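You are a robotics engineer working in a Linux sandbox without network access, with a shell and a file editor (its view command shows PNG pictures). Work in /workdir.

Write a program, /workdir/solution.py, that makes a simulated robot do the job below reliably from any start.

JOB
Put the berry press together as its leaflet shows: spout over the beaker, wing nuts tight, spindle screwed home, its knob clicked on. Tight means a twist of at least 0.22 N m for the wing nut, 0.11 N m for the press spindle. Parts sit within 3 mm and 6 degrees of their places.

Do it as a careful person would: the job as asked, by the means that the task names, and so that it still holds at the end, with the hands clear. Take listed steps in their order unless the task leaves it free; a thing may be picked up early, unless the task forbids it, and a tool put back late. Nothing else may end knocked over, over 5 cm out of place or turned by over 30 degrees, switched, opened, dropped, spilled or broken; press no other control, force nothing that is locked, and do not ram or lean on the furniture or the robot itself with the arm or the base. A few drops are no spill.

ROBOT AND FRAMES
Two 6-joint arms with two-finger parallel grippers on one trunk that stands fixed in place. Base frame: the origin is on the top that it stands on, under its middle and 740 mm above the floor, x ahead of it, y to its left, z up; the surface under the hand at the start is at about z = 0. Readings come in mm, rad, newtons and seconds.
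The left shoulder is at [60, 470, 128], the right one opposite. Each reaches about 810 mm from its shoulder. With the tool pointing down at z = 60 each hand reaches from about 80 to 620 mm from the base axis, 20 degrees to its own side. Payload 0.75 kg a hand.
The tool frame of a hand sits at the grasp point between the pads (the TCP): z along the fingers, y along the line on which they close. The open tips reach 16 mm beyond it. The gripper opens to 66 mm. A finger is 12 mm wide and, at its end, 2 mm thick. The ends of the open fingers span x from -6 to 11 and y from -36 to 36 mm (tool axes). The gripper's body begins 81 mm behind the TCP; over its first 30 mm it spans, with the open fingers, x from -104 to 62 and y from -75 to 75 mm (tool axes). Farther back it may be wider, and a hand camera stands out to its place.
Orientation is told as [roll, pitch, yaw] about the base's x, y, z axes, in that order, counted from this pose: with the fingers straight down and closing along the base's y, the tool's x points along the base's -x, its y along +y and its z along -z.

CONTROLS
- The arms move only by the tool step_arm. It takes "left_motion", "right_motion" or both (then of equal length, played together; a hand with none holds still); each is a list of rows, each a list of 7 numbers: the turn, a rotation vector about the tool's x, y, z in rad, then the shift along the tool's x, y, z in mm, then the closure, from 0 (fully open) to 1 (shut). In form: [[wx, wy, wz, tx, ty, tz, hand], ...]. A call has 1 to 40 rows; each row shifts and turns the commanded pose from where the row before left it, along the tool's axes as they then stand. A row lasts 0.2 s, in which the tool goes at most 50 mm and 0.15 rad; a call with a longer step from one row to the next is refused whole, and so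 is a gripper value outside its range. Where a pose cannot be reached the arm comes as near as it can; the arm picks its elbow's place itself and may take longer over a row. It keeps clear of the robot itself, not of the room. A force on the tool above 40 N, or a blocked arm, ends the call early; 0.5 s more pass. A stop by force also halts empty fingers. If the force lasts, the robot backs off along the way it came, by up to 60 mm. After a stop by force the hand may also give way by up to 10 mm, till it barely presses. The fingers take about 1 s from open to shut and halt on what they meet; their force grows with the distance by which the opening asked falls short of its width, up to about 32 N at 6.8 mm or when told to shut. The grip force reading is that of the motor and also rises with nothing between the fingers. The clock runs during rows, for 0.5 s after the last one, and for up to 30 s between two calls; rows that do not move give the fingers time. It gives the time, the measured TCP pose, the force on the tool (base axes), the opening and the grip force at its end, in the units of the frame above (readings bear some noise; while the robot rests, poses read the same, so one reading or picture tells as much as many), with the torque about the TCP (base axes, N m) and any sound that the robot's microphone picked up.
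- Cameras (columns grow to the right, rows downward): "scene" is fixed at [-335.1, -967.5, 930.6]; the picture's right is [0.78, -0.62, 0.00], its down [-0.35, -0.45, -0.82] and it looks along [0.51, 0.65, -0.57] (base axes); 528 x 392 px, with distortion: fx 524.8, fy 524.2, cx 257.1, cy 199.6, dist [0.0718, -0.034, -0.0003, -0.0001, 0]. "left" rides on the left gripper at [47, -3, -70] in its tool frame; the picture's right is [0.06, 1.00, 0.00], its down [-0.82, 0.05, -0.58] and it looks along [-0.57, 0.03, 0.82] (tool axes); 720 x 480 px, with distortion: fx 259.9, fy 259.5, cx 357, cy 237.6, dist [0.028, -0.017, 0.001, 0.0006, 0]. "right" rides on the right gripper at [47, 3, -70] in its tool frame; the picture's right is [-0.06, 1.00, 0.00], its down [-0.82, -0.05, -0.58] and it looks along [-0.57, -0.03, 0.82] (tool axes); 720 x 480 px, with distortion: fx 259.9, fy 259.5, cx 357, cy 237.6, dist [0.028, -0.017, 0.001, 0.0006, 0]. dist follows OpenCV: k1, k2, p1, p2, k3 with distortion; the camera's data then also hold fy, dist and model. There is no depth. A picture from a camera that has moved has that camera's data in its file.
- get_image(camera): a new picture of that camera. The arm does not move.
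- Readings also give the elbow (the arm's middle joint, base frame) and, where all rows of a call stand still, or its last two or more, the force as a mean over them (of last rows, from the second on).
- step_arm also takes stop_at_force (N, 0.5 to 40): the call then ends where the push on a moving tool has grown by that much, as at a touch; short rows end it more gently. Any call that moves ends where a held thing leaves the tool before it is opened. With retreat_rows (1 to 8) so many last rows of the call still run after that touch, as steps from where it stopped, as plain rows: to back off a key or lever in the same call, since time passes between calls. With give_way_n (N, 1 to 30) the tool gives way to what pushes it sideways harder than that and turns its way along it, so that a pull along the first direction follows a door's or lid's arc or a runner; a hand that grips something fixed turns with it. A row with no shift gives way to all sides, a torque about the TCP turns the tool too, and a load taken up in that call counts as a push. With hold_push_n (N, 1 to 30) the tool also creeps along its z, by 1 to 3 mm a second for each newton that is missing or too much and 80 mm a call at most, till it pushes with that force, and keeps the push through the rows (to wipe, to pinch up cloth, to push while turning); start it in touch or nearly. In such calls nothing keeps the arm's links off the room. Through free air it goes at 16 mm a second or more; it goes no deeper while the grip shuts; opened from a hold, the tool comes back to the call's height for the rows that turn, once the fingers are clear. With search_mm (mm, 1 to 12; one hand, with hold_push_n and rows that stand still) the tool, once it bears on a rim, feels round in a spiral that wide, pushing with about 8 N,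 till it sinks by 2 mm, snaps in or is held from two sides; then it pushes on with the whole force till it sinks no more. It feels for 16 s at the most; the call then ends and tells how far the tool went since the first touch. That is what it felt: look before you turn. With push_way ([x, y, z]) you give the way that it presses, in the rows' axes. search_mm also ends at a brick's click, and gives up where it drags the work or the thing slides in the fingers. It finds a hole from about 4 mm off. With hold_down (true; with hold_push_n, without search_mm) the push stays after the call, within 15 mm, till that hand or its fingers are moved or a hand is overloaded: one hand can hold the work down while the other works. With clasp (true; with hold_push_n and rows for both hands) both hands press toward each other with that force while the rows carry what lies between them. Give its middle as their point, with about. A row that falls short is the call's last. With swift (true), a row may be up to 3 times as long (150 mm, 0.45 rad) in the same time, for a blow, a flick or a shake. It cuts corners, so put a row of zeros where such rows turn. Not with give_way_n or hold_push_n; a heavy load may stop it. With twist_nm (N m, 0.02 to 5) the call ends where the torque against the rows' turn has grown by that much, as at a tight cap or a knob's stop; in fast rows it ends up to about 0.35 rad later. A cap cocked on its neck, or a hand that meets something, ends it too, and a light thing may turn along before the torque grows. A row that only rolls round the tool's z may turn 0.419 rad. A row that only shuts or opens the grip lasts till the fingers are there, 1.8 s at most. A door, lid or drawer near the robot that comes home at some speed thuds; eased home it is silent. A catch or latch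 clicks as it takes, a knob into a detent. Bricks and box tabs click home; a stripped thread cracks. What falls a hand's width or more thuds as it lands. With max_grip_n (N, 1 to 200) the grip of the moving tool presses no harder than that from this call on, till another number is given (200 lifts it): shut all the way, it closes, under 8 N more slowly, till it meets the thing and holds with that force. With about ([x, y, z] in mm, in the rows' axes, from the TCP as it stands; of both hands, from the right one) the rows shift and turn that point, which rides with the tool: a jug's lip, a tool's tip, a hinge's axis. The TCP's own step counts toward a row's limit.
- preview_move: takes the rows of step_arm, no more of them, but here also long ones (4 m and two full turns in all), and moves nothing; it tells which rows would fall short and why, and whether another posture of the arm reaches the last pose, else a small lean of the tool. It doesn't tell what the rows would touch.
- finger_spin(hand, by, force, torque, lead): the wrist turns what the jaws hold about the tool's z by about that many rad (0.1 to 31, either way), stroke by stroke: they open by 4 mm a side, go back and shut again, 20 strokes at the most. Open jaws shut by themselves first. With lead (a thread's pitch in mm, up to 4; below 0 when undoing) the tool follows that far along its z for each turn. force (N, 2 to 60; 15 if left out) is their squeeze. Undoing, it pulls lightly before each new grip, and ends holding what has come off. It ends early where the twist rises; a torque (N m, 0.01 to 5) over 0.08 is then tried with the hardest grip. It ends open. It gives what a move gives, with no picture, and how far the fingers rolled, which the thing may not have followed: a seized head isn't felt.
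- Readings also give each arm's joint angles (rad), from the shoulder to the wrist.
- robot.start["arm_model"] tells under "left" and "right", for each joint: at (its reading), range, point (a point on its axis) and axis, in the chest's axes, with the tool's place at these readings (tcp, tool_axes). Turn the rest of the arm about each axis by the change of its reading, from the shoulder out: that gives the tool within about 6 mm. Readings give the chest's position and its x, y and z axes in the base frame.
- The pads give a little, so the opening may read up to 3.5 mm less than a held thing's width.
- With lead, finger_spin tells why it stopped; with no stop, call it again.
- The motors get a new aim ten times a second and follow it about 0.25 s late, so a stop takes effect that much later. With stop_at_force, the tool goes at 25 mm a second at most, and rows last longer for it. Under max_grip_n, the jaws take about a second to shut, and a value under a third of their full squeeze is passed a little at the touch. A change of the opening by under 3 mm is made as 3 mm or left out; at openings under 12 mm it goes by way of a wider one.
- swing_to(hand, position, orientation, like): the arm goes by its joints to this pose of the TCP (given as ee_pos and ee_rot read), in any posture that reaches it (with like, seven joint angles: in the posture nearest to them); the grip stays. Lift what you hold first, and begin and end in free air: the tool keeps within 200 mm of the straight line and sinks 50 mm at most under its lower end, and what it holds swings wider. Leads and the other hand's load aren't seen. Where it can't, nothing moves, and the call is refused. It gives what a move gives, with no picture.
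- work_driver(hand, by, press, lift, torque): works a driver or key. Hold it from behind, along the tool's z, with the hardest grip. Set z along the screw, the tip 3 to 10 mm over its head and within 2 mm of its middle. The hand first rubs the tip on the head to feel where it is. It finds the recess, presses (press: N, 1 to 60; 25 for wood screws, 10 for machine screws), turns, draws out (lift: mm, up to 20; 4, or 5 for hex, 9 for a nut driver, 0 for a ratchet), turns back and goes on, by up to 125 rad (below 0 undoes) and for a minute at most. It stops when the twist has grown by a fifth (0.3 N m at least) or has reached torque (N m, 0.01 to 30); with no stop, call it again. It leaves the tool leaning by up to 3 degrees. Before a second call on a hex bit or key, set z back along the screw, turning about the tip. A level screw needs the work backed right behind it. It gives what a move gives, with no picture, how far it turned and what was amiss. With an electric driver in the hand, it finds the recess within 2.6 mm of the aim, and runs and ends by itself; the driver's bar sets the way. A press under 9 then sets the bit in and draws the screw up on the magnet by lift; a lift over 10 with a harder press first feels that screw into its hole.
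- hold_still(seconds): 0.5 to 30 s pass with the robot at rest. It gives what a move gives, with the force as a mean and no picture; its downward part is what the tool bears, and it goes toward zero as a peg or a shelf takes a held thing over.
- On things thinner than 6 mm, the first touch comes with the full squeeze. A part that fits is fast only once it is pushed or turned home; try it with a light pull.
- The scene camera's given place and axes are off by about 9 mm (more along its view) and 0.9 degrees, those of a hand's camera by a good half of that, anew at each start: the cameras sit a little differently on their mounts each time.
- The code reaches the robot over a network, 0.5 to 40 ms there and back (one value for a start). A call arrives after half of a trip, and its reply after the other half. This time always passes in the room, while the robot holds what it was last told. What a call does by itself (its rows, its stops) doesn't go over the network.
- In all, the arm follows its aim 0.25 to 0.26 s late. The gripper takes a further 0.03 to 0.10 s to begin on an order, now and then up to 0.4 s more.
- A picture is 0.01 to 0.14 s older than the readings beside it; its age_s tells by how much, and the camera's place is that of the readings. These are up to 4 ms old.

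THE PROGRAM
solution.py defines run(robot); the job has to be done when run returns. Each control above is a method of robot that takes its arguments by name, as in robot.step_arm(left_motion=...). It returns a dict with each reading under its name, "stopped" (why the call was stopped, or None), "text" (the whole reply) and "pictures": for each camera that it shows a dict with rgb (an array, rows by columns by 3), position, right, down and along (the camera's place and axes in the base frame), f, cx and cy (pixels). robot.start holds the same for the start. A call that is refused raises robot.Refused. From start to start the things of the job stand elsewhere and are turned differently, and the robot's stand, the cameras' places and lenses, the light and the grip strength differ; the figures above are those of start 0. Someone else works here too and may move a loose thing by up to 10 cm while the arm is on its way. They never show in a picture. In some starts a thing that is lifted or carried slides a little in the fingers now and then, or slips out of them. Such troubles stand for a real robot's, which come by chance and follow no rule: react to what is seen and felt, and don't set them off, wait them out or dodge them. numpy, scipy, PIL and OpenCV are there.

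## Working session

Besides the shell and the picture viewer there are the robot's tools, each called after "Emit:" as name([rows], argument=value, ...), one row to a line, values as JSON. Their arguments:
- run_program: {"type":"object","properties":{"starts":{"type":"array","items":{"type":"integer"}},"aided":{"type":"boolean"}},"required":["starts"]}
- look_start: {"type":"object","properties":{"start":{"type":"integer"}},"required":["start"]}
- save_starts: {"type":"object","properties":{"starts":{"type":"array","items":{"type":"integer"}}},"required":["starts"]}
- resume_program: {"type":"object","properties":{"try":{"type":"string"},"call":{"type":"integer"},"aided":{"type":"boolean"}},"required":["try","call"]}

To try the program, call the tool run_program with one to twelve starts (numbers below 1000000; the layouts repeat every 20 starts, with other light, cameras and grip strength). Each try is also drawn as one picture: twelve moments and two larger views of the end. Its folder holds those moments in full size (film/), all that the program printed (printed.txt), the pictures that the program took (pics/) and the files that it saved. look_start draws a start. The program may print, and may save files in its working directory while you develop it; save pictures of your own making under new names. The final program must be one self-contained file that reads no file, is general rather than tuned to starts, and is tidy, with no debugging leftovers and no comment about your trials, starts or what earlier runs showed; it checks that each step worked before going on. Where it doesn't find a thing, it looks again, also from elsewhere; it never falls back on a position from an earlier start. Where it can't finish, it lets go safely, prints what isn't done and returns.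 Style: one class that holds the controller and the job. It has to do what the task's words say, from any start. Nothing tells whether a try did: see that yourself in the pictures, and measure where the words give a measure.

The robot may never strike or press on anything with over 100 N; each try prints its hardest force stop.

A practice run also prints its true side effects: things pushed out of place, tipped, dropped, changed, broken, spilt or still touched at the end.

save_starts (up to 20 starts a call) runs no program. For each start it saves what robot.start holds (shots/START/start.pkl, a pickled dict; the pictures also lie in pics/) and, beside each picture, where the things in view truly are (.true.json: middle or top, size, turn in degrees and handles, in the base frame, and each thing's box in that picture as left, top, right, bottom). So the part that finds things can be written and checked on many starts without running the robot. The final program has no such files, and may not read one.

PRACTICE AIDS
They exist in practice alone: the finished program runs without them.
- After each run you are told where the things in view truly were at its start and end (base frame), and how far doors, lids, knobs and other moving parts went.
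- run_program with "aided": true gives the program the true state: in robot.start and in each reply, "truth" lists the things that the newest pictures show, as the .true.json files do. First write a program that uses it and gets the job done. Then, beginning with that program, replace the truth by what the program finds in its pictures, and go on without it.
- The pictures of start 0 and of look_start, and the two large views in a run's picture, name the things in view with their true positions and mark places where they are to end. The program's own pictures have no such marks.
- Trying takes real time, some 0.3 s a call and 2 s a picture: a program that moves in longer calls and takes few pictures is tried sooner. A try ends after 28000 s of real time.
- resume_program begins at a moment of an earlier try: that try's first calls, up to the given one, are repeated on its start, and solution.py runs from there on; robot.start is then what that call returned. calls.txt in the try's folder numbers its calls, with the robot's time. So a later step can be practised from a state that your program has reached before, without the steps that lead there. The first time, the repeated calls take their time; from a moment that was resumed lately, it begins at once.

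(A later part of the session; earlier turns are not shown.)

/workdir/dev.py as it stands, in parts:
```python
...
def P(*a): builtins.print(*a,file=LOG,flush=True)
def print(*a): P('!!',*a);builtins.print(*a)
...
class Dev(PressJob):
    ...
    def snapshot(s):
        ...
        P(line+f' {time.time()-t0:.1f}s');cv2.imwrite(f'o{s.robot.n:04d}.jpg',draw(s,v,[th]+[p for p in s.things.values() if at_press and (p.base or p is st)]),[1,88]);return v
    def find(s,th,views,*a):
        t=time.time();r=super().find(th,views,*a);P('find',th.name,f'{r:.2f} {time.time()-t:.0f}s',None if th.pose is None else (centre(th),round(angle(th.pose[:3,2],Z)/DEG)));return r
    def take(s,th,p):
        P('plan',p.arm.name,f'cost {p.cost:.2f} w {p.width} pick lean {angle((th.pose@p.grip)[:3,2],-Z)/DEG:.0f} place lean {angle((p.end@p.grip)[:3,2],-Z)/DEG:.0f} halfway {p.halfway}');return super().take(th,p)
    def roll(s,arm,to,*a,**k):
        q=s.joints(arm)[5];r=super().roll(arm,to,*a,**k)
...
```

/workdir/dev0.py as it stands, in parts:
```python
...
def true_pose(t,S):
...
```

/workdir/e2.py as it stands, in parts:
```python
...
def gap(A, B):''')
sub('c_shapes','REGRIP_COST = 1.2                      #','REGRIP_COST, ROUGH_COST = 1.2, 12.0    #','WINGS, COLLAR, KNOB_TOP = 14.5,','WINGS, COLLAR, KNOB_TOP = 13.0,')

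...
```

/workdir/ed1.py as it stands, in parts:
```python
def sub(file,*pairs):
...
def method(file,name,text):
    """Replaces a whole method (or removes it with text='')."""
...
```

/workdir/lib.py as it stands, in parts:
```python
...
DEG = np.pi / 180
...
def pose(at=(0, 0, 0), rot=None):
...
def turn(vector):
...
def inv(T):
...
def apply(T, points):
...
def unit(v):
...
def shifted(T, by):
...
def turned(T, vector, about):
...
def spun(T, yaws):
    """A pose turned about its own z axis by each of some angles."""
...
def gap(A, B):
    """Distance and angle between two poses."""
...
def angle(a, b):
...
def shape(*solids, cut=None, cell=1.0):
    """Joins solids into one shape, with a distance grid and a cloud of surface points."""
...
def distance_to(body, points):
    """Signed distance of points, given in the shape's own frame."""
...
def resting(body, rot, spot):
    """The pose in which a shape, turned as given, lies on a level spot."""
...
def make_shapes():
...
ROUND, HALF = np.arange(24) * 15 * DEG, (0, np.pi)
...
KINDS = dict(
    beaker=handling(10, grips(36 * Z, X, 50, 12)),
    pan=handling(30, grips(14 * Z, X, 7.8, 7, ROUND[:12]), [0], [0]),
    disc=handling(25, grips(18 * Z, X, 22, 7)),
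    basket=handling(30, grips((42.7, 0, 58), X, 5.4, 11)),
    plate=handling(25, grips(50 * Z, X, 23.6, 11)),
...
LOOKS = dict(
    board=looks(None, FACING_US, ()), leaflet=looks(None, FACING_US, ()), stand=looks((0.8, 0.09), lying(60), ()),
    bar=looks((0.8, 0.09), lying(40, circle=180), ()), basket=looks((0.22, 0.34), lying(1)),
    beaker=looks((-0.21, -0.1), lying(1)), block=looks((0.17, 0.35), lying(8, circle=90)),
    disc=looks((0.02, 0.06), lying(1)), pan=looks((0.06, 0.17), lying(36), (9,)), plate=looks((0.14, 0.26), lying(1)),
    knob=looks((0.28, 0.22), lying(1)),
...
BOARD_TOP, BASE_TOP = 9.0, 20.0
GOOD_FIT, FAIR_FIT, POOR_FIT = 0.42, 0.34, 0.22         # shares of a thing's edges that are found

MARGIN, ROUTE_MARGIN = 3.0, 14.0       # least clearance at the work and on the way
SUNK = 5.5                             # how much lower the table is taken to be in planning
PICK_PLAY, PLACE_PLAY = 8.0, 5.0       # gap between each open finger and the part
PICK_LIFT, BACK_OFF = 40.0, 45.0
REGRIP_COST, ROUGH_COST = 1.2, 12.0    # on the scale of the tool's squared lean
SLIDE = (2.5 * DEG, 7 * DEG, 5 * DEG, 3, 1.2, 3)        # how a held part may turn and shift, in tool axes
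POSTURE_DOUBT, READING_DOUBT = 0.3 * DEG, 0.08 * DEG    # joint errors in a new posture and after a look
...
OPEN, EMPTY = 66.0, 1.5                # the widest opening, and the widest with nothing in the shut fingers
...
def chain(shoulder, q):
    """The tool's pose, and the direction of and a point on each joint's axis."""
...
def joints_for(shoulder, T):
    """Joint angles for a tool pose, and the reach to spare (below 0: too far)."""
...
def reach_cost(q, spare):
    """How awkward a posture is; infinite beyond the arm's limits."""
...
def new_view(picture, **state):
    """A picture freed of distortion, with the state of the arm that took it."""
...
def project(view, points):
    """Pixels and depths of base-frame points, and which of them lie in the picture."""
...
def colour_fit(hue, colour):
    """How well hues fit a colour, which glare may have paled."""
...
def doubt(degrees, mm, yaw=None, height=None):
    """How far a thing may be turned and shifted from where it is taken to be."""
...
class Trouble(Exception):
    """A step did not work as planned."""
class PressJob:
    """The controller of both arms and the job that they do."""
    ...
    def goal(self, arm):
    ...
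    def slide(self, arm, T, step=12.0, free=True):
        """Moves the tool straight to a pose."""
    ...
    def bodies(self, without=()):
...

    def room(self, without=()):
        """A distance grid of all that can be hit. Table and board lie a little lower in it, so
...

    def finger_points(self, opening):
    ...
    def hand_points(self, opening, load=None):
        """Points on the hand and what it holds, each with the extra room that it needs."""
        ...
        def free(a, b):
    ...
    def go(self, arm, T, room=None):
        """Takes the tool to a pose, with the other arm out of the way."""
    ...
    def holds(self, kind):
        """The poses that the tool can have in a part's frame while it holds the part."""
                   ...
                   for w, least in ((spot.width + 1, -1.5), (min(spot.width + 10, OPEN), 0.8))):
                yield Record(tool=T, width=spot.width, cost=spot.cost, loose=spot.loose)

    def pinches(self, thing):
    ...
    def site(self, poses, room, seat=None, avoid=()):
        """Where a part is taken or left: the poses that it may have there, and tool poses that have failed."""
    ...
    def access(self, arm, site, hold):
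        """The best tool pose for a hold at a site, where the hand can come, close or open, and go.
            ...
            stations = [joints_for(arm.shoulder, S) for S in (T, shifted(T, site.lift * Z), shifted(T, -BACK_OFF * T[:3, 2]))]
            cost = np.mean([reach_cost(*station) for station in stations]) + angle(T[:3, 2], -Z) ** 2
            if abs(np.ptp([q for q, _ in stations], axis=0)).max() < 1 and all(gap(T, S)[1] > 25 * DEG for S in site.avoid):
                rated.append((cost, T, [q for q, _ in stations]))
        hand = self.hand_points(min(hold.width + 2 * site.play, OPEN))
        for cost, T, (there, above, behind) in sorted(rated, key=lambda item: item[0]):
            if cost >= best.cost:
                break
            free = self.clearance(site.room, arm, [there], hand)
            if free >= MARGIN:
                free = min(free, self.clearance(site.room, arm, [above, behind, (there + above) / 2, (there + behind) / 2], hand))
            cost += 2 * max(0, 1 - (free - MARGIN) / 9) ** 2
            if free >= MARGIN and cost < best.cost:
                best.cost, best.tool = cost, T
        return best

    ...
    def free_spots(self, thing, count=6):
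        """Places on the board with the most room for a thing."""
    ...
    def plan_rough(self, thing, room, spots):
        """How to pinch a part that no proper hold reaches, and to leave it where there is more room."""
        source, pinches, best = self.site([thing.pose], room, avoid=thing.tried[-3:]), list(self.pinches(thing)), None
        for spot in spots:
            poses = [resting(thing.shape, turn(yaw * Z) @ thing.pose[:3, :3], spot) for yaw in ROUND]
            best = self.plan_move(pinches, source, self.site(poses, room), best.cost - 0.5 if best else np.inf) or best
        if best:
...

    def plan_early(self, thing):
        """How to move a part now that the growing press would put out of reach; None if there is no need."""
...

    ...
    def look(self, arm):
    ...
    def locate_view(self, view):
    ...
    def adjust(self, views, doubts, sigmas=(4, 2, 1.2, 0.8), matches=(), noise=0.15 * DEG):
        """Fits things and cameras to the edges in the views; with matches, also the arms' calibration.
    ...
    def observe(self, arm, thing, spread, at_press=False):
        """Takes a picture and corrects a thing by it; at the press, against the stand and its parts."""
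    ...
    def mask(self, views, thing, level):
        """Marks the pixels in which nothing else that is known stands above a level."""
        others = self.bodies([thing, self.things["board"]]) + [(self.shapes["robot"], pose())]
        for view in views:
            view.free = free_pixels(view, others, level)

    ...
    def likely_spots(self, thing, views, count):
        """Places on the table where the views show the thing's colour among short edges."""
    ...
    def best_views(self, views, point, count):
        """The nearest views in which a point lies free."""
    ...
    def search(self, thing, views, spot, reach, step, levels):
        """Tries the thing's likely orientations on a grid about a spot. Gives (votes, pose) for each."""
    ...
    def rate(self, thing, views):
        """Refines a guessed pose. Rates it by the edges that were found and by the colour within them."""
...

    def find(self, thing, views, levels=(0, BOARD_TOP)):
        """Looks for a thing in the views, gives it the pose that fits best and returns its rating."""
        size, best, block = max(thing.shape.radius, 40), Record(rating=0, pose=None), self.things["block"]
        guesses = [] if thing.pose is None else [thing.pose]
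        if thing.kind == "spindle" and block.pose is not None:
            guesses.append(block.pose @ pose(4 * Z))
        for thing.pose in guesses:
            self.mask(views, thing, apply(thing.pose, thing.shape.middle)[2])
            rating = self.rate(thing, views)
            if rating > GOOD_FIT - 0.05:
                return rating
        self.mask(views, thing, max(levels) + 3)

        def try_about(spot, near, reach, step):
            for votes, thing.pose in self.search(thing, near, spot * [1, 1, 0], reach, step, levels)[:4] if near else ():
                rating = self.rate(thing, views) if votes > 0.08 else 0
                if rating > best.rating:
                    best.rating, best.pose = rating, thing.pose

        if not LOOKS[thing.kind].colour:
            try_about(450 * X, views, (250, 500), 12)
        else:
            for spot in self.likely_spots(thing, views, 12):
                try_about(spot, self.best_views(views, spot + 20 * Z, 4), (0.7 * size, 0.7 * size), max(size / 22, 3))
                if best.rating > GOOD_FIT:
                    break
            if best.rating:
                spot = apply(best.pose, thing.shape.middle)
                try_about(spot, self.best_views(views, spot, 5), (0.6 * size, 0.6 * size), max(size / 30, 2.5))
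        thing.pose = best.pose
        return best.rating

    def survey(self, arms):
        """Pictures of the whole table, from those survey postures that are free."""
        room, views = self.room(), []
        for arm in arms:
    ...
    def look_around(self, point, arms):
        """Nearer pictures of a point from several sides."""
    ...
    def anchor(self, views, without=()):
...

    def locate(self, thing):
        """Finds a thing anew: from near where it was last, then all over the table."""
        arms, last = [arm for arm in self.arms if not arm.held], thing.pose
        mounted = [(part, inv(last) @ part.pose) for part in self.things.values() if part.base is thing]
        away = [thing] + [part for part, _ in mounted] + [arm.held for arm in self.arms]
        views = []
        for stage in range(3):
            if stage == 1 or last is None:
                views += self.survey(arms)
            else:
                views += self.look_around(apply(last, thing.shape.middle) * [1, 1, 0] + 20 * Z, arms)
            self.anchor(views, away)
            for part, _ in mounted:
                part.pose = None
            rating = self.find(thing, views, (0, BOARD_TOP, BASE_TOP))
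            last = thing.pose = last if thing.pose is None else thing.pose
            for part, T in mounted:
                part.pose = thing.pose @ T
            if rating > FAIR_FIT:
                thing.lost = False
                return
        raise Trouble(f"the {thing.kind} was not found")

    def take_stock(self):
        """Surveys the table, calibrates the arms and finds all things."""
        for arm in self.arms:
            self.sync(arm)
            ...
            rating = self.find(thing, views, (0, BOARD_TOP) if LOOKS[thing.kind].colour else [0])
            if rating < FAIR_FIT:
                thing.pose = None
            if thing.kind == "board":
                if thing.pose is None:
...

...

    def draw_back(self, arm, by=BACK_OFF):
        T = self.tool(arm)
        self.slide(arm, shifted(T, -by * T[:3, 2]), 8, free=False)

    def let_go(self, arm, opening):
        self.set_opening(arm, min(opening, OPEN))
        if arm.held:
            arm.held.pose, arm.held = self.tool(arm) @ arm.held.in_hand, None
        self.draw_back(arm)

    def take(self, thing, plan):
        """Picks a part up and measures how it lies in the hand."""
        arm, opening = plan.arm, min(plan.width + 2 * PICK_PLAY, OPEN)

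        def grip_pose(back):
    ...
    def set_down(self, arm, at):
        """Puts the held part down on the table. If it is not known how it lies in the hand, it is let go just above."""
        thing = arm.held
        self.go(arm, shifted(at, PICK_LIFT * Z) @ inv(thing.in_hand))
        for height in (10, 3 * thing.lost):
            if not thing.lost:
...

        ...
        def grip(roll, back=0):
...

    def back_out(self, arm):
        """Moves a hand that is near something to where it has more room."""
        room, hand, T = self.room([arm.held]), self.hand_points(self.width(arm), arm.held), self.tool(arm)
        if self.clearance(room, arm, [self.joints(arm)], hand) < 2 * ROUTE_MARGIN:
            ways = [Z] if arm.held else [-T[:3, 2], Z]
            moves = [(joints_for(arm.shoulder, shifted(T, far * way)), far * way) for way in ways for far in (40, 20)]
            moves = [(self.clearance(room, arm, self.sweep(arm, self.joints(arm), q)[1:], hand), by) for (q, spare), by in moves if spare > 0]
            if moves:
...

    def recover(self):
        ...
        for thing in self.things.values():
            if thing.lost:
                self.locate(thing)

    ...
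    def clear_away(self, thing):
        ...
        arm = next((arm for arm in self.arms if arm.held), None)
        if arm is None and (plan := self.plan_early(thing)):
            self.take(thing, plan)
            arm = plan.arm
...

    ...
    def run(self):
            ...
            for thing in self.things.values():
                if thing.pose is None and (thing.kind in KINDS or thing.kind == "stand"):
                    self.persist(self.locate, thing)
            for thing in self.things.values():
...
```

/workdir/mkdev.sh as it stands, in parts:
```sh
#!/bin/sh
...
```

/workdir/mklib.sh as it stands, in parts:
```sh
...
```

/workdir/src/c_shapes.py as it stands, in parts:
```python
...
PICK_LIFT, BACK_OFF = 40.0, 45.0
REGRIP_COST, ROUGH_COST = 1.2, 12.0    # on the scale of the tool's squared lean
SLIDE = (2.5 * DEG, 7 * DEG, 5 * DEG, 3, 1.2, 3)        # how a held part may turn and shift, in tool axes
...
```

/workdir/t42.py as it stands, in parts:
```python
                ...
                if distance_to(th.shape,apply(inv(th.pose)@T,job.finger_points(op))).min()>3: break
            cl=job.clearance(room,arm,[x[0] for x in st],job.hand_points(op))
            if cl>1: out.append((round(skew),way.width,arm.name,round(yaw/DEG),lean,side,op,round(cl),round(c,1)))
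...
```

```bash
cd /workdir && grep -A7 "^plan.* w 11 " runs/*/log.txt | cut -c1-190 | head -30; grep -h "^find spindle\|^find knob\|^find nut\|^find other" runs/02[2-5]*/log.txt | awk '{print $2,$3,$4}' | tr '\n' ';'; cat runs/025_start25/pics/$(ls runs/025_start25/pics | sed -n 7p); ls runs/025_start25/pics | head -8
```

```text
runs/024_start24/log.txt:plan right cost 7.26 w 11 pick lean 9 place lean 10 halfway True
runs/024_start24/log.txt-347 t811 r take nut sc 0.67/78 w26.7 at [ 185.2 -257.8    9.1] tilt 91.9 err [ 2.2 -0.8  0.1] tilt 90 1.0s
runs/024_start24/log.txt-349 t813 r take nut sc 0.66/104 w26.7 at [ 185.  -257.7    9.3] tilt 91.8 err [ 2.  -0.7  0.3] tilt 90 0.9s
runs/024_start24/log.txt-353 t819 r take nut sc 0.58/70 w10.6 at [ 185.2 -257.6   48.8] tilt 89.5 err [ 2.2 -0.6  0.8] tilt 91 slid 0.9mm 2.4deg 1.0s
runs/024_start24/log.txt-355 t825 r set_down nut sc 0.65/65 w10.6 at [ 455.  -261.3   54.4] tilt 88.2 err [ 3.  -0.3  0.4] tilt 91 slid 0.9mm 4.4deg 1.0s
runs/024_start24/log.txt-357 t827 r set_down nut sc 0.62/80 w10.6 at [ 455.4 -258.    27.3] tilt 89.2 err [2.4 0.  0.3] tilt 93 slid 1.3mm 5.0deg 0.9s
runs/024_start24/log.txt-361 t832 r set_down nut sc 0.66/70 w26.6 at [ 454.6 -257.5   15.7] tilt 89.9 err [ 2.6  0.5 -1.3] tilt 90 0.8s
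runs/024_start24/log.txt-plan right cost 3.08 w 40 pick lean 45 place lean 45 halfway True
knob 0.60 6s;nut 0.58 30s;other nut 0.61;spindle 0.58 2s;knob 0.58 5s;nut 0.67 15s;other nut 0.69;spindle 0.50 49s;nut 0.63 4s;nut 0.67 0s;nut 0.66 0s;nut 0.59 0s;nut 0.60 0s;nut 0.57 0s;nut 0.60 0s;knob 0.54 5s;nut 0.60 25s;other nut 0.63;spindle 0.44 28s;knob 0.62 5s;nut 0.67 28s;other nut 0.70;spindle 0.54 36s;spindle 0.48 0s;knob 0.64 2s;nut 0.62 9s;other nut 0.64;spindle 0.44 27s;other nut 0.55;other nut 0.55;knob 0.48 2s;nut 0.54 9s;other nut 0.61;spindle 0.40 50s;knob 0.52 6s;nut 0.56 25s;other nut 0.54;spindle 0.48 30s;other nut 0.55;other nut 0.50;other nut 0.45;other nut 0.43;other nut 0.43;other nut 0.46;other nut 0.45;other nut 0.43;knob 0.47 4s;nut 0.62 23s;other nut 0.53;spindle 0.43 97s;spindle 0.41 35s;spindle 0.34 18s;spindle 0.31 28s;spindle 0.38 63s;knob 0.59 3s;nut 0.68 25s;other nut 0.60;spindle 0.65 2s;knob 0.53 5s;nut 0.57 29s;other nut 0.59;spindle 0.52 107s;{"position": [231.9, 427.4, 396.7], "right": [-0.0493, 0.9913, -0.1223], "down": [0.8903, 0.0991, 0.4444], "along": [0.4526, -0.087, -0.8874], "f": 259.9, "cx": 357.0, "cy": 237.6, "fy": 259.5, "dist": [0.028, -0.017, 0.001, 0.0006, 0], "model": "radial", "age_s": 0.028}000_left.json
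000_left.png
000_right.json
000_right.png
000_scene.json
000_scene.png
012_left.json
012_left.png
```

```bash
cd /workdir && cp -r src src_025 && cat > t45.py <<'EOF'
import os;os.environ['OMP_NUM_THREADS']='1'
from replay import *
def rebuild(run,count=18):
    n,d=pickle.load(open(f'runs/{run}/state_0.pkl','rb'));job=PressJob.__new__(PressJob);vars(job).update(d);job.shapes=make_shapes();job.matches=[]
    for t in job.things.values(): t.shape=job.shapes[t.kind]
    calls=[int(l.split()[0]) for l in open(f'runs/{run}/replies.txt') if l.split()[1]=='get_image'];views=[]
    names={int(l.split()[0]):('left' if "'left'" in l else 'right') for l in open(f'runs/{run}/replies.txt') if l.split()[1]=='get_image'}
    for c in calls[:count]:
        p=picture(run,c);arm=job.arms[names[c]=='right'];p0=json.load(open(f'runs/{run}/pics/000_{arm.name}.json'))
        R=Rotation.from_matrix(np.c_[p['right'],p['down'],p['along']]).as_matrix()
        M=Rotation.from_matrix(np.c_[[.06*arm.side,1,0],[-.82,.05*arm.side,-.58],[-.57,.03*arm.side,.82]]).as_matrix()
        T=pose(p['position'],R)@inv(pose([47.2,-2.84*arm.side,-70],M))
        v=new_view(p,arm=arm,read=joints_for(arm.shoulder,T)[0],noise=np.zeros(6),opening=66);job.locate_view(v);views.append(v)
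    known=[t for t in job.things.values() if t.kind not in('leaflet','spindle','nut')]
    job.adjust(views,[(t,doubt(.05,.3)) for t in known],(8,5,3,2,1.2,.8),noise=.4*DEG)
    return job,views
if __name__=='__main__':
    job,views=rebuild('025_start25');print({t.name:round(t.score,2) for t in job.things.values() if hasattr(t,'score')})
    th=job.things['spindle'];ims=[]
    import dev0
    t=[t for t in dev0.true_things(5) if 'press spindle' in t['name']][0]
    for T in (th.pose,dev0.true_pose(t,job.shapes)):
        th.pose=T;job.mask(views,th,12);r=job.rate(th,views);c=apply(th.pose,th.shape.middle);print(r,th.score,c);row=[]
        for v in job.best_views(views,c,5):
            u,w=project(v,[c])[0][0].astype(int);a=[cv2.copyMakeBorder(draw(job,v,x,3),150,150,150,150,0)[3*w:3*w+300,3*u:3*u+300] for x in ([],[th])];row.append(np.vstack(a))
        ims.append(np.hstack(row))
    cv2.imwrite('v/a.png',np.vstack(ims))
EOF
python3 t45.py
```

```text
{'board': np.float64(0.7), 'leaflet': np.float64(0.34), 'stand': np.float64(0.54), 'bar': np.float64(0.68), 'basket': np.float64(0.62), 'beaker': np.float64(0.6), 'block': np.float64(0.61), 'disc': np.float64(0.68), 'pan': np.float64(0.56), 'plate': np.float64(0.63), 'knob': np.float64(0.53), 'nut': np.float64(0.6), 'other nut': np.float64(0.56), 'spindle': np.float64(0.42)}
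0.3862935137030791 0.3862935137030791 [518.73 212.55   4.49]
0.2659560710337081 0.2659560710337081 [354.07 380.4   19.27]
```

View /workdir/v/a.png

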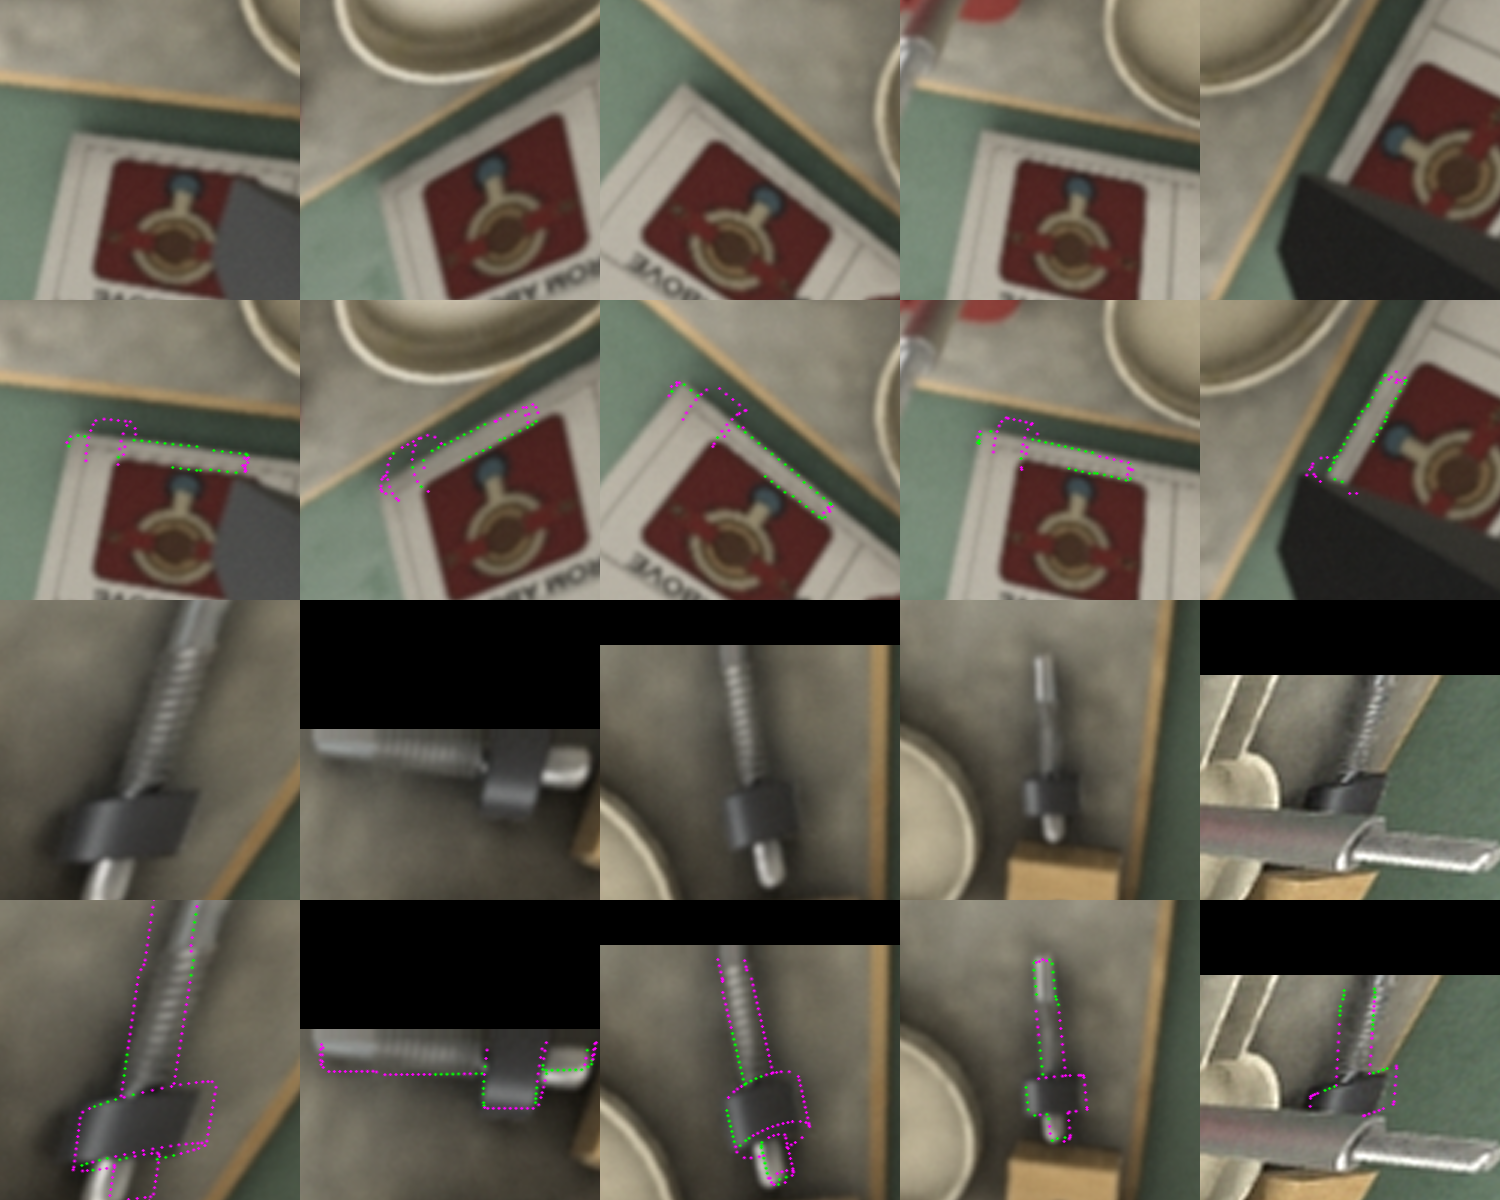

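```bash
cd /workdir && cat > e4.py <<'EOF'
from ed1 import *
# ---- finding
sub('i_find','''        others = self.bodies([thing, self.things["board"]]) + [(self.shapes["robot"], pose())]
''','''        others = self.bodies([thing, self.things["board"], *self.parts_on(thing)]) + [(self.shapes["robot"], pose())]
''')
method('i_find','rate','''
    def rate(self, thing, views, T):
        """Refines a guessed pose. Rates it by the edges that were found, by the colour within them and by
        whether the thing would rest there, neither afloat nor sunk into something."""
        self.place(thing, T)
        colour, board = LOOKS[thing.kind].colour, self.things["board"]
        if colour:
            views = self.best_views(views, self.middle(thing), 6)
        self.adjust(views, [(thing, doubt(8, 6))], (5, 3, 2, 1.2, 0.8), noise=1e-6)
        if not colour:
            return thing.score
        skin, normals = apply(thing.pose, thing.shape.skin), thing.shape.normals @ thing.pose[:3, :3].T
        fits = [0.0]
        for view in views:
            pixels, _, seen = project(view, skin)
            seen &= (normals * unit(view.camera[:3, 3] - skin)).sum(1) > 0.5
            u, v = pixels[seen].round().astype(int).T
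            fits += list(colour_fit(view.hue[v, u] - view.arm.cast, colour)[view.free[v, u]])
        afloat = min(apply(inv(board.pose), skin)[:, 2].min(),
                     *(distance_to(body, apply(inv(T), skin)).min() for body, T in self.bodies([thing, *self.parts_on(thing)])))
        return thing.score * min(np.mean(fits) / 0.6, 1) / (1 + (afloat / 8) ** 4)
''')
method('i_find','find','''
    def find(self, thing, views, levels=(0, BOARD_TOP)):
        """Looks for a thing in the views, gives it the pose that fits best and returns its rating."""
        size, best, block = max(thing.shape.radius, 40), Record(rating=0, pose=thing.pose), self.things["block"]

        def try_out(T):
            rating = self.rate(thing, views, T)
            if rating > best.rating:
                best.rating, best.pose = rating, thing.pose

        def try_about(spot, near, reach, step):
            for votes, T in self.search(thing, near, spot * [1, 1, 0], reach, step, levels)[:4] if near else ():
                if votes > 0.08:
                    try_out(T)

        for T in (thing.pose, block.pose @ pose(4 * Z) if thing.kind == "spindle" and block.pose is not None else None):
            if T is not None:
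                self.mask(views, thing, apply(T, thing.shape.middle)[2])
                try_out(T)
                if best.rating > GOOD_FIT:
                    return best.rating
        self.mask(views, thing, max(levels) + 3)
        if not LOOKS[thing.kind].colour:
            try_about(450 * X, views, (250, 500), 12)
        else:
            for spot in self.likely_spots(thing, views, 12):
                try_about(spot, self.best_views(views, spot + 20 * Z, 4), (0.7 * size, 0.7 * size), max(size / 22, 3))
                if best.rating > GOOD_FIT:
                    break
            if best.rating:
                spot = apply(best.pose, thing.shape.middle)
                try_about(spot, self.best_views(views, spot, 5), (0.6 * size, 0.6 * size), max(size / 30, 2.5))
        self.place(thing, best.pose)
        return best.rating
''')
method('i_find','locate','''
    def locate(self, thing):
        """Finds a thing anew: near where it was last, then all over the table. A weak match counts only
        once it has been seen from close by."""
        arms = [arm for arm in self.arms if not arm.held]
        away = [thing, *self.parts_on(thing), *(arm.held for arm in self.arms)]
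        views, visited, surveyed, rating = [], [], False, float(thing.pose is not None)

        def seen_closely():
            return any(np.linalg.norm((self.middle(thing) - spot)[:2]) < 60 for spot in visited)

        for _ in range(5):
            if rating > (0 if surveyed else FAIR_FIT) and not seen_closely():
                visited.append(self.middle(thing) * [1, 1, 0] + 20 * Z)
                views += self.look_around(visited[-1], arms)
            elif not surveyed:
                views, surveyed = views + self.survey(arms), True
            else:
                break
            self.anchor(views, away)
            rating = self.find(thing, views, (0, BOARD_TOP, BASE_TOP))
            if rating > SURE_FIT or rating > WEAK_FIT and seen_closely():
                thing.lost = False
                return
        raise Trouble(f"the {thing.kind} was not found")
''')
sub('i_find','''            if rating < FAIR_FIT:
                thing.pose = None
            if thing.kind == "board":''','''            thing.lost = rating < SURE_FIT and LOOKS[thing.kind].colour is not None and thing.kind != "block"
            if rating < WEAK_FIT:
                thing.pose = None
            if thing.kind == "board":''')
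sub('c_shapes','''GOOD_FIT, FAIR_FIT, POOR_FIT = 0.42, 0.34, 0.22         # shares of a thing's edges that are found''',
'''SURE_FIT, GOOD_FIT, FAIR_FIT, WEAK_FIT, POOR_FIT = 0.47, 0.42, 0.34, 0.3, 0.22     # shares of edges that are found''')
sub('g_plan','''    def room(self, without=()):''','''    def middle(self, thing):
        return apply(thing.pose, thing.shape.middle)

    def parts_on(self, thing):
        return [part for part in self.things.values() if part.base is thing]

    def place(self, thing, T):
        """Gives a thing a new pose; the parts that are mounted on it go along."""
        for part in self.parts_on(thing):
            part.pose = T @ inv(thing.pose) @ part.pose
        thing.pose = T

    def room(self, without=()):''')
sub('j_job','''                if thing.pose is None and (thing.kind in KINDS or thing.kind == "stand"):
''','''                if thing.lost:
''')
EOF
python3 e4.py && sh mklib.sh && cat > t46.py <<'EOF'
from t45 import *
import dev0
job,views=rebuild('025_start25');th=job.things['spindle'];false=th.pose
t=[t for t in dev0.true_things(5) if 'press spindle' in t['name']][0];print(t['centre'])
job.mask(views,th,12);print(job.rate(th,views,false),th.score)
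th.pose=None;t0=time.time();r=job.find(th,views);print(r,th.score,job.middle(th),angle(th.pose[:3,2],Z)/DEG,time.time()-t0)
print(job.likely_spots(th,views,12))
c=job.middle(th);row=[]
for v in job.best_views(views,c,5):
    u,w=project(v,[c])[0][0].astype(int);a=[cv2.copyMakeBorder(draw(job,v,x,3),150,150,150,150,0)[3*w:3*w+300,3*u:3*u+300] for x in ([th],)];row.append(np.vstack(a))
cv2.imwrite('v/a.png',np.hstack(row))
EOF
python3 t46.py
```

```text
[353.0, 379.0, 21.0]
0.04248233052103254 0.3862935137030791
0.3997000682286353 0.3953968562276419 [353.12 379.81  20.98] 79.74656383481725 71.71275234222412
[[ 262. -208.    0.]
 [ 364.  380.    0.]
 [ 370.  -70.    0.]
 [ 280.  -64.    0.]
 [ 280. -640.    0.]
 [ 442. -586.    0.]
 [ 460.  116.    0.]
 [ 508.  278.    0.]
 [ 508.  206.    0.]
 [ 220.  170.    0.]
 [ 520.  506.    0.]
 [ 310.  278.    0.]]
```

View /workdir/v/a.png

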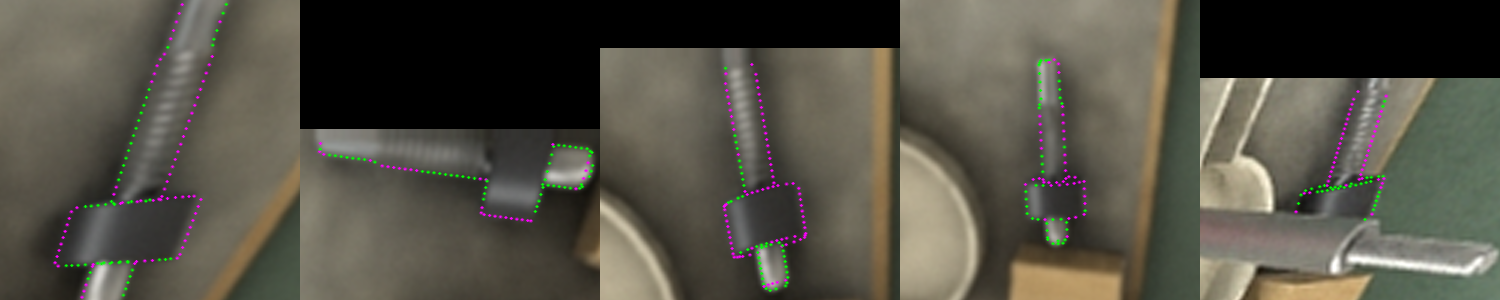

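```bash
cd /workdir && cat > e5.py <<'EOF'
from ed1 import *
method('i_find','locate','''
    def locate(self, thing):
        """Finds a thing anew: near where it was last, then all over the table. A weak match counts only
        once it has been seen from close by."""
        arms = [arm for arm in self.arms if not arm.held]
        away = [thing, *self.parts_on(thing), *(arm.held for arm in self.arms)]
        spot, views, visited, surveyed = None if thing.pose is None else self.middle(thing), [], [], False
        for _ in range(5):
            if spot is not None:
                visited.append(spot * [1, 1, 0] + 20 * Z)
                views += self.look_around(visited[-1], arms)
            elif not surveyed:
                views, surveyed = views + self.survey(arms), True
            else:
                break
            self.anchor(views, away)
            last, rating = thing.pose, self.find(thing, views, (0, BOARD_TOP, BASE_TOP))
            spot = self.middle(thing) if rating > (0 if surveyed else WEAK_FIT) else None
            close = spot is not None and any(np.linalg.norm((spot - other)[:2]) < 60 for other in visited)
            if rating > (WEAK_FIT if close else SURE_FIT):
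                thing.lost = False
                return
            spot = None if close else spot
            if rating < WEAK_FIT:
                self.place(thing, last)
        raise Trouble(f"the {thing.kind} was not found")
''')
method('g_plan','clearance','''
    def gaps(self, room, arm, path, hand):
        """The least distance from the room along a path, for each point of the hand and then of the forearm."""
        points = []
        for q in path:
            T, _, joints = chain(arm.shoulder, q)
            points += [np.c_[apply(T, hand[:, :3]), hand[:, 3]], np.c_[np.linspace(*joints[2:4], 8), np.full(8, 38)]]
        points = np.vstack(points)
        free = np.minimum(distance_to(room, points[:, :3]), points[:, 2] + SUNK) - points[:, 3]
        return free.reshape(len(path), -1).min(0)

    def clearance(self, room, arm, path, hand):
        return self.gaps(room, arm, path, hand).min()
''')
sub('g_plan','''            free = self.clearance(site.room, arm, [there], hand)
            if free >= MARGIN:
                free = min(free, self.clearance(site.room, arm, [above, behind, (there + above) / 2, (there + behind) / 2], hand))
            cost += 2 * max(0, 1 - (free - MARGIN) / 9) ** 2
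            if free >= MARGIN and cost < best.cost:
                best.cost, best.tool = cost, T
''','''            free = self.gaps(site.room, arm, [there], hand)
            if free.min() >= MARGIN:
                ways = [above, behind, (there + above) / 2, (there + behind) / 2]
                free = np.minimum(free, self.gaps(site.room, arm, ways, hand))
            cost += 2 * max(0, 1 - ((free - MARGIN) / wanted).min()) ** 4
            if free.min() >= MARGIN and cost < best.cost:
                best.cost, best.tool = cost, T
''','''        hand = self.hand_points(min(hold.width + 2 * site.play, OPEN))
''','''        hand = self.hand_points(min(hold.width + 2 * site.play, OPEN))
        wanted = np.r_[np.clip(14 - hand[:, 2] / 5, 14, 36), np.full(8, 45)]
''','''            cost = np.mean([reach_cost(*station) for station in stations]) + angle(T[:3, 2], -Z) ** 2
''','''            cost = np.mean([reach_cost(*station) for station in stations]) + angle(T[:3, 2], -Z) ** 2
            cost += max(0, -arm.side * T[1, 3] / 200) ** 2
''','''                yield Record(tool=T, width=spot.width, cost=spot.cost, loose=spot.loose)
''','''                yield Record(tool=T, at=spot.at, width=spot.width, cost=spot.cost, loose=spot.loose)
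''')
method('g_plan','pinches','''
    def pinches(self, kind):
        """Like holds, but askew: the part turns in the closing fingers and comes to lie there anyhow."""
        for hold, tilt, twist in product(list(self.holds(kind))[::2], SKEWS[1:-1], SKEWS):
            T, skew = turned(hold.tool, hold.tool[:3, :3] @ [tilt, 0, twist], hold.at), np.hypot(tilt, twist)
            for width in (hold.width, hold.width + 10):
                opening = min(width + 2 * PICK_PLAY, OPEN)
                if skew * hold.width < 16 and distance_to(self.shapes[kind], apply(T, self.finger_points(opening))).min() > 3:
                    yield Record(tool=T, width=width, cost=(skew * hold.width / 5) ** 2, loose=np.inf)
                    break
''')
sub('g_plan','''        source, pinches, best = self.site([thing.pose], room, avoid=thing.tried[-3:]), list(self.pinches(thing)), None
        for spot in spots:
            poses = [resting(thing.shape, turn(yaw * Z) @ thing.pose[:3, :3], spot) for yaw in ROUND]
''','''        source = self.site(spun(thing.pose, KINDS[thing.kind].pick_yaws), room, avoid=thing.tried[-3:])
        pinches, best = list(self.pinches(thing.kind)), None
        for spot, yaw in product(spots, ROUND[::3]):
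            poses = spun(resting(thing.shape, turn(yaw * Z) @ thing.pose[:3, :3], spot), KINDS[thing.kind].pick_yaws)
''','''    def plan_early(self, thing):''','''    def landing(self, arm, at):
        """A pose like the one given in which the held part can be left, the way that it lies in the hand."""
        thing, room = arm.held, self.room([arm.held])
        hold, middle = Record(tool=inv(thing.in_hand), width=arm.plan.width), apply(at, thing.shape.middle)
        sites = [(cost, [turned(at, yaw * DEG * Z, middle) for yaw in yaws]) for cost, yaws in ((0, [0]), (0.4, [-25, -12, 12, 25]))]
        if apply(at, thing.shape.skin)[:, 2].min() < BOARD_TOP + 4 and arm.plan.halfway:
            sites += [(1.5, [resting(thing.shape, turn(yaw * Z) @ at[:3, :3], spot) for yaw in ROUND])
                      for spot in self.free_spots(thing)]
        ways = [(cost, self.access(arm, self.site(poses, room), hold)) for cost, poses in sites]
        tool = min(ways, key=lambda way: way[0] + way[1].cost)[1].tool
        return at if tool is None else tool @ thing.in_hand

    def plan_early(self, thing):''')
sub('c_shapes','''SLIDE = (''','''SKEWS = np.arange(-36, 37, 12) * DEG   # how far a pinch may be turned from a proper grip
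SLIDE = (''')
method('j_job','draw_back','''
    def draw_back(self, arm, by=BACK_OFF):
        """Moves the hand away from its work: the empty hand along its own axis, unless another way is freer."""
        room, hand, T = self.room([arm.held]), self.hand_points(self.width(arm), arm.held), self.tool(arm)
        back, inward, moves = -T[:3, 2], unit((arm.shoulder - T[:3, 3]) * [1, 1, 0]), []
        ways = [Z, unit(Z + 0.5 * inward)] if arm.held else [back, unit(back + Z), Z]
        for rank, (share, way) in enumerate(product((1, 0.5), ways)):
            stations = [joints_for(arm.shoulder, shifted(T, s * share * by * way)) for s in (0.2, 0.45, 0.7, 1)]
            if min(spare for _, spare in stations) > 0:
                free = self.clearance(room, arm, [q for q, _ in stations], hand)
                moves.append((min(free, MARGIN) - 0.7 * rank, share * by * way))
        if moves:
            self.slide(arm, shifted(T, max(moves, key=lambda move: move[0])[1]), 8, free=False)
''')
method('j_job','back_out','''
    def back_out(self, arm):
        """Moves a hand that is near something to where it has more room."""
        hand = self.hand_points(self.width(arm), arm.held)
        if self.clearance(self.room([arm.held]), arm, [self.joints(arm)], hand) < 2 * ROUTE_MARGIN:
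            self.draw_back(arm)
''')
sub('j_job','''        thing = arm.held
        self.go(arm, shifted(at, PICK_LIFT * Z) @ inv(thing.in_hand))
''','''        thing, at = arm.held, self.landing(arm, at)
        self.go(arm, shifted(at, PICK_LIFT * Z) @ inv(thing.in_hand))
''','''        if arm is None and (plan := self.plan_early(thing)):
''','''        plan = None if arm else self.plan_early(thing)
        if not arm and not plan and thing.tried:
            thing.tried = []
            plan = self.plan_early(thing)
        if plan:
''')
EOF
python3 e5.py && sh mklib.sh && cat > t47.py <<'EOF'
import os;os.environ['OMP_NUM_THREADS']='1'
from replay import *
run='025_start20'
def show(job,th,p):
    if not p: return print(None)
    T=th.pose@p.grip;sk=min(np.arccos(abs(p.grip[:3,1]@w.across)) for w in KINDS[th.kind].grips)/DEG
    print(p.arm.name,round(p.cost,2),p.width,'rough',p.rough,'lean',angle(T[:3,2],-Z)/DEG,'side',np.arcsin(T[2,1])/DEG,'skew',sk,p.grip[:3,1].round(2).tolist(),p.end[:3,3])
for rec in stream(run):
  if rec[0] not in (66,83): continue
  job,arm,th=restore(run,rec);job.observe(arm,th,rec[4],rec[5]);th.tried=[];t0=time.time();print(len(list(job.pinches('nut'))),time.time()-t0)
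  show(job,th,job.plan_early(th));print(time.time()-t0)
n,d=pickle.load(open(f'runs/{run}/state_0.pkl','rb'));vars(job).update(d)
for t in job.things.values(): t.shape=job.shapes[t.kind]
th=job.things['other nut'];print(job.middle(th),angle(th.pose[:3,2],Z)/DEG);th.tried=[];t0=time.time();show(job,th,job.plan_early(th));print(time.time()-t0)
EOF
python3 t47.py
```

```text
2468 1.0180881023406982
right 10.47 11 rough False lean 19.716057640979557 side -19.670749368499514 skew 89.99999999999999 [0.0, -0.0, -1.0] [ 405.7 -369.9   18.5]
36.630979776382446
2468 1.0805573463439941
right 10.11 11 rough False lean 24.025138129354218 side -1.6569456695767808 skew 0.0 [0.0, -0.0, 1.0] [ 238.8 -222.    19.6]
33.0247962474823
[511.2 -18.2  10.3] 87.62660528063225
left 8.53 11 rough False lean 23.759224265817455 side 2.3733947193725027 skew 1.9090959104164224e-06 [-0.0, -0.0, 1.0] [310.7  70.2  19.1]
26.84512186050415/workdir/t47.py:6: RuntimeWarning: invalid value encountered in arccos
  T=th.pose@p.grip;sk=min(np.arccos(abs(p.grip[:3,1]@w.across)) for w in KINDS[th.kind].grips)/DEG
```

```bash
cd /workdir && sed -i 's/REGRIP_COST, ROUGH_COST = 1.2, 12.0 /REGRIP_COST, ROUGH_COST = 1.2, 15.0 /' src/c_shapes.py && sh mklib.sh
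cat > t48.py <<'EOF'
from t47a import *
EOF
python3 - <<'EOF'
import pickle,numpy as np,sys
sys.path.insert(0,'/workdir')
import os;os.chdir('/workdir')
n,d=pickle.load(open('runs/025_start33/state_0.pkl','rb'))
F=pickle.load(open('cal/found13.pkl','rb'));F['spindle']=d['things']['spindle'].pose;pickle.dump(F,open('cal/found13.pkl','wb'))
EOF
timeout 570 python3 t30.py 0 7 2 8 9 10 11 12 13 14 15 16 17 18 19
```

```text
0 119s EARLY nut r6.9/w40/11/10=>(391,-370,t90) EARLY-ROUGH other nut r16.3/w11/29/29=>(250,-402,t73) [67s] bea l0.4/14/15s37 pan l1.9/40/40s23 dis r1.2/25/25s49 bas r0.0/0/0s86 pla r0.0/5/5s65 bar r0.2/10/10s58 nut r3.5/40/50s93 =>(458,-372,t0) r0.7/25/25 nut r6.4/30/70s274 =>(368,-392,t0) r0.2/0/0 spi l1.2/35/45s58 kno r0.3/19/20s62
7 108s EARLY nut r5.9/w40/28/60=>(168,-163,t0) EARLY other nut r10.7/w11/41/40=>(339,-253,t90) [71s] bea l0.0/1/1s116 pan l0.3/5/5s83 dis l0.1/5/5s80 bas r0.2/10/10s58 pla r0.3/15/16s53 bar r0.4/20/20s50 nut l1.3/25/25s44 nut r3.0/45/45s148 =>(398,-264,t0) r0.2/5/6 spi l0.3/20/20s64 kno r0.6/25/25s42
2 66s [11s] bea l1.6/5/20s29 pan l0.3/6/5s57 dis l0.2/5/4s49 bas r0.0/0/1s64 pla r0.0/1/1s88 bar r0.1/5/1s70 nut r2.7/38/50s74 =>(446,-175,t0) r0.2/0/1 nut r2.9/41/50s94 =>(450,-265,t0) r0.3/10/11 spi l0.8/35/35s98 kno r0.2/11/10s62
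8 76s [9s] bea l0.1/12/10s119 pan l0.2/5/5s68 dis l0.1/5/5s66 bas r0.4/20/20s57 pla r0.7/25/25s61 bar r0.7/25/30s52 nut r4.9/52/40s91 =>(381,-242,t0) r2.1/40/40 nut r3.3/31/60s66 =>(450,-190,t0) r0.4/15/15 spi l5.6/46/80s226 kno r0.9/35/35s49
9 119s EARLY other nut r8.5/w40/3/40=>(205,-168,t90) [48s] bea l0.4/10/10s30 pan l0.3/5/5s58 dis l0.1/5/5s67 bas r0.0/0/0s63 pla r0.1/2/10s66 bar r0.3/10/10s50 nut r3.0/46/45s115 =>(423,-227,t0) r0.2/0/0 nut r5.9/20/70s222 =>(192,-230,t0) r1.1/30/30 spi l0.8/36/35s107 kno r0.3/20/20s51
10 119s EARLY other nut r6.7/w40/1/0=>(244,-410,t90) [65s] bea l0.7/24/25s40 pan l2.3/35/35s31 dis r0.9/24/25s50 bas r0.0/5/5s58 pla r0.0/5/5s81 bar r0.1/7/5s60 nut r3.3/40/50s96 =>(454,-317,t0) r0.6/20/20 nut r3.1/35/60s193 =>(455,-407,t0) r0.2/0/0 spi l1.3/30/50s64 kno r0.4/10/25s65
11 129s EARLY nut l8.4/w11/23/25=>(300,282,t90) [55s] bea l0.0/1/0s195 pan l0.2/5/5s143 dis l0.1/5/5s140 bas l0.6/19/20s35 pla r2.3/5/5s63 =>(417,-64,t0) l1.1/25/25 bar l0.5/20/20s46 nut l1.5/3/5s272 =>(273,413,t0) l0.2/0/0 nut l3.1/50/40s364 =>(282,373,t0) l0.4/10/10 spi l2.4/44/60s247 kno r1.7/1/0s196 =>(216,-108,t0) l0.5/15/15
12 133s EARLY nut l6.7/w40/1/0=>(312,357,t90) [68s] bea l0.0/1/0s144 pan l0.3/6/5s102 dis l0.1/5/5s100 bas r1.4/20/20s24 pla l0.2/11/20s48 bar r1.5/35/35s34 nut l3.0/40/50s181 =>(251,287,t0) l0.2/0/0 nut r3.2/49/40s93 =>(454,-238,t0) r0.5/20/20 spi l1.2/37/50s188 kno r1.2/25/40s34
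```

```bash
cd /workdir && python3 - <<'EOF'
s=open('dev.py').read()
s=s.replace("""    def find(s,th,views,*a):
        t=time.time();""","""    def look(s,arm):
        v=super().look(arm);v.n=s.robot.n;return v
    def find(s,th,views,*a):
        with open('finds.pkl','ab') as f: pickle.dump((s.robot.n,s.snapshot(),th.name,[(v.n,v.arm.name,v.read,v.noise,v.opening) for v in views],a),f)
        t=time.time();""")
s=s.replace("""    def roll(s,arm""","""    def landing(s,arm,at):
        T=super().landing(arm,at)
        if max(gap(T,at))>.01: P('landing changed by',np.round(gap(T,at),2))
        return T
    def draw_back(s,arm,*a):
        A=s.tool(arm);super().draw_back(arm,*a);d=s.goal(arm)[:3,3]-A[:3,3]
        if not arm.held and (angle(d,-A[:3,2])>.1 or np.linalg.norm(d)<25): P('drew back by',d,'axis',-A[:3,2])
    def roll(s,arm""",1)
open('dev.py','w').write(s)
EOF
sh mkdev.sh
```

```text
(no output)
```

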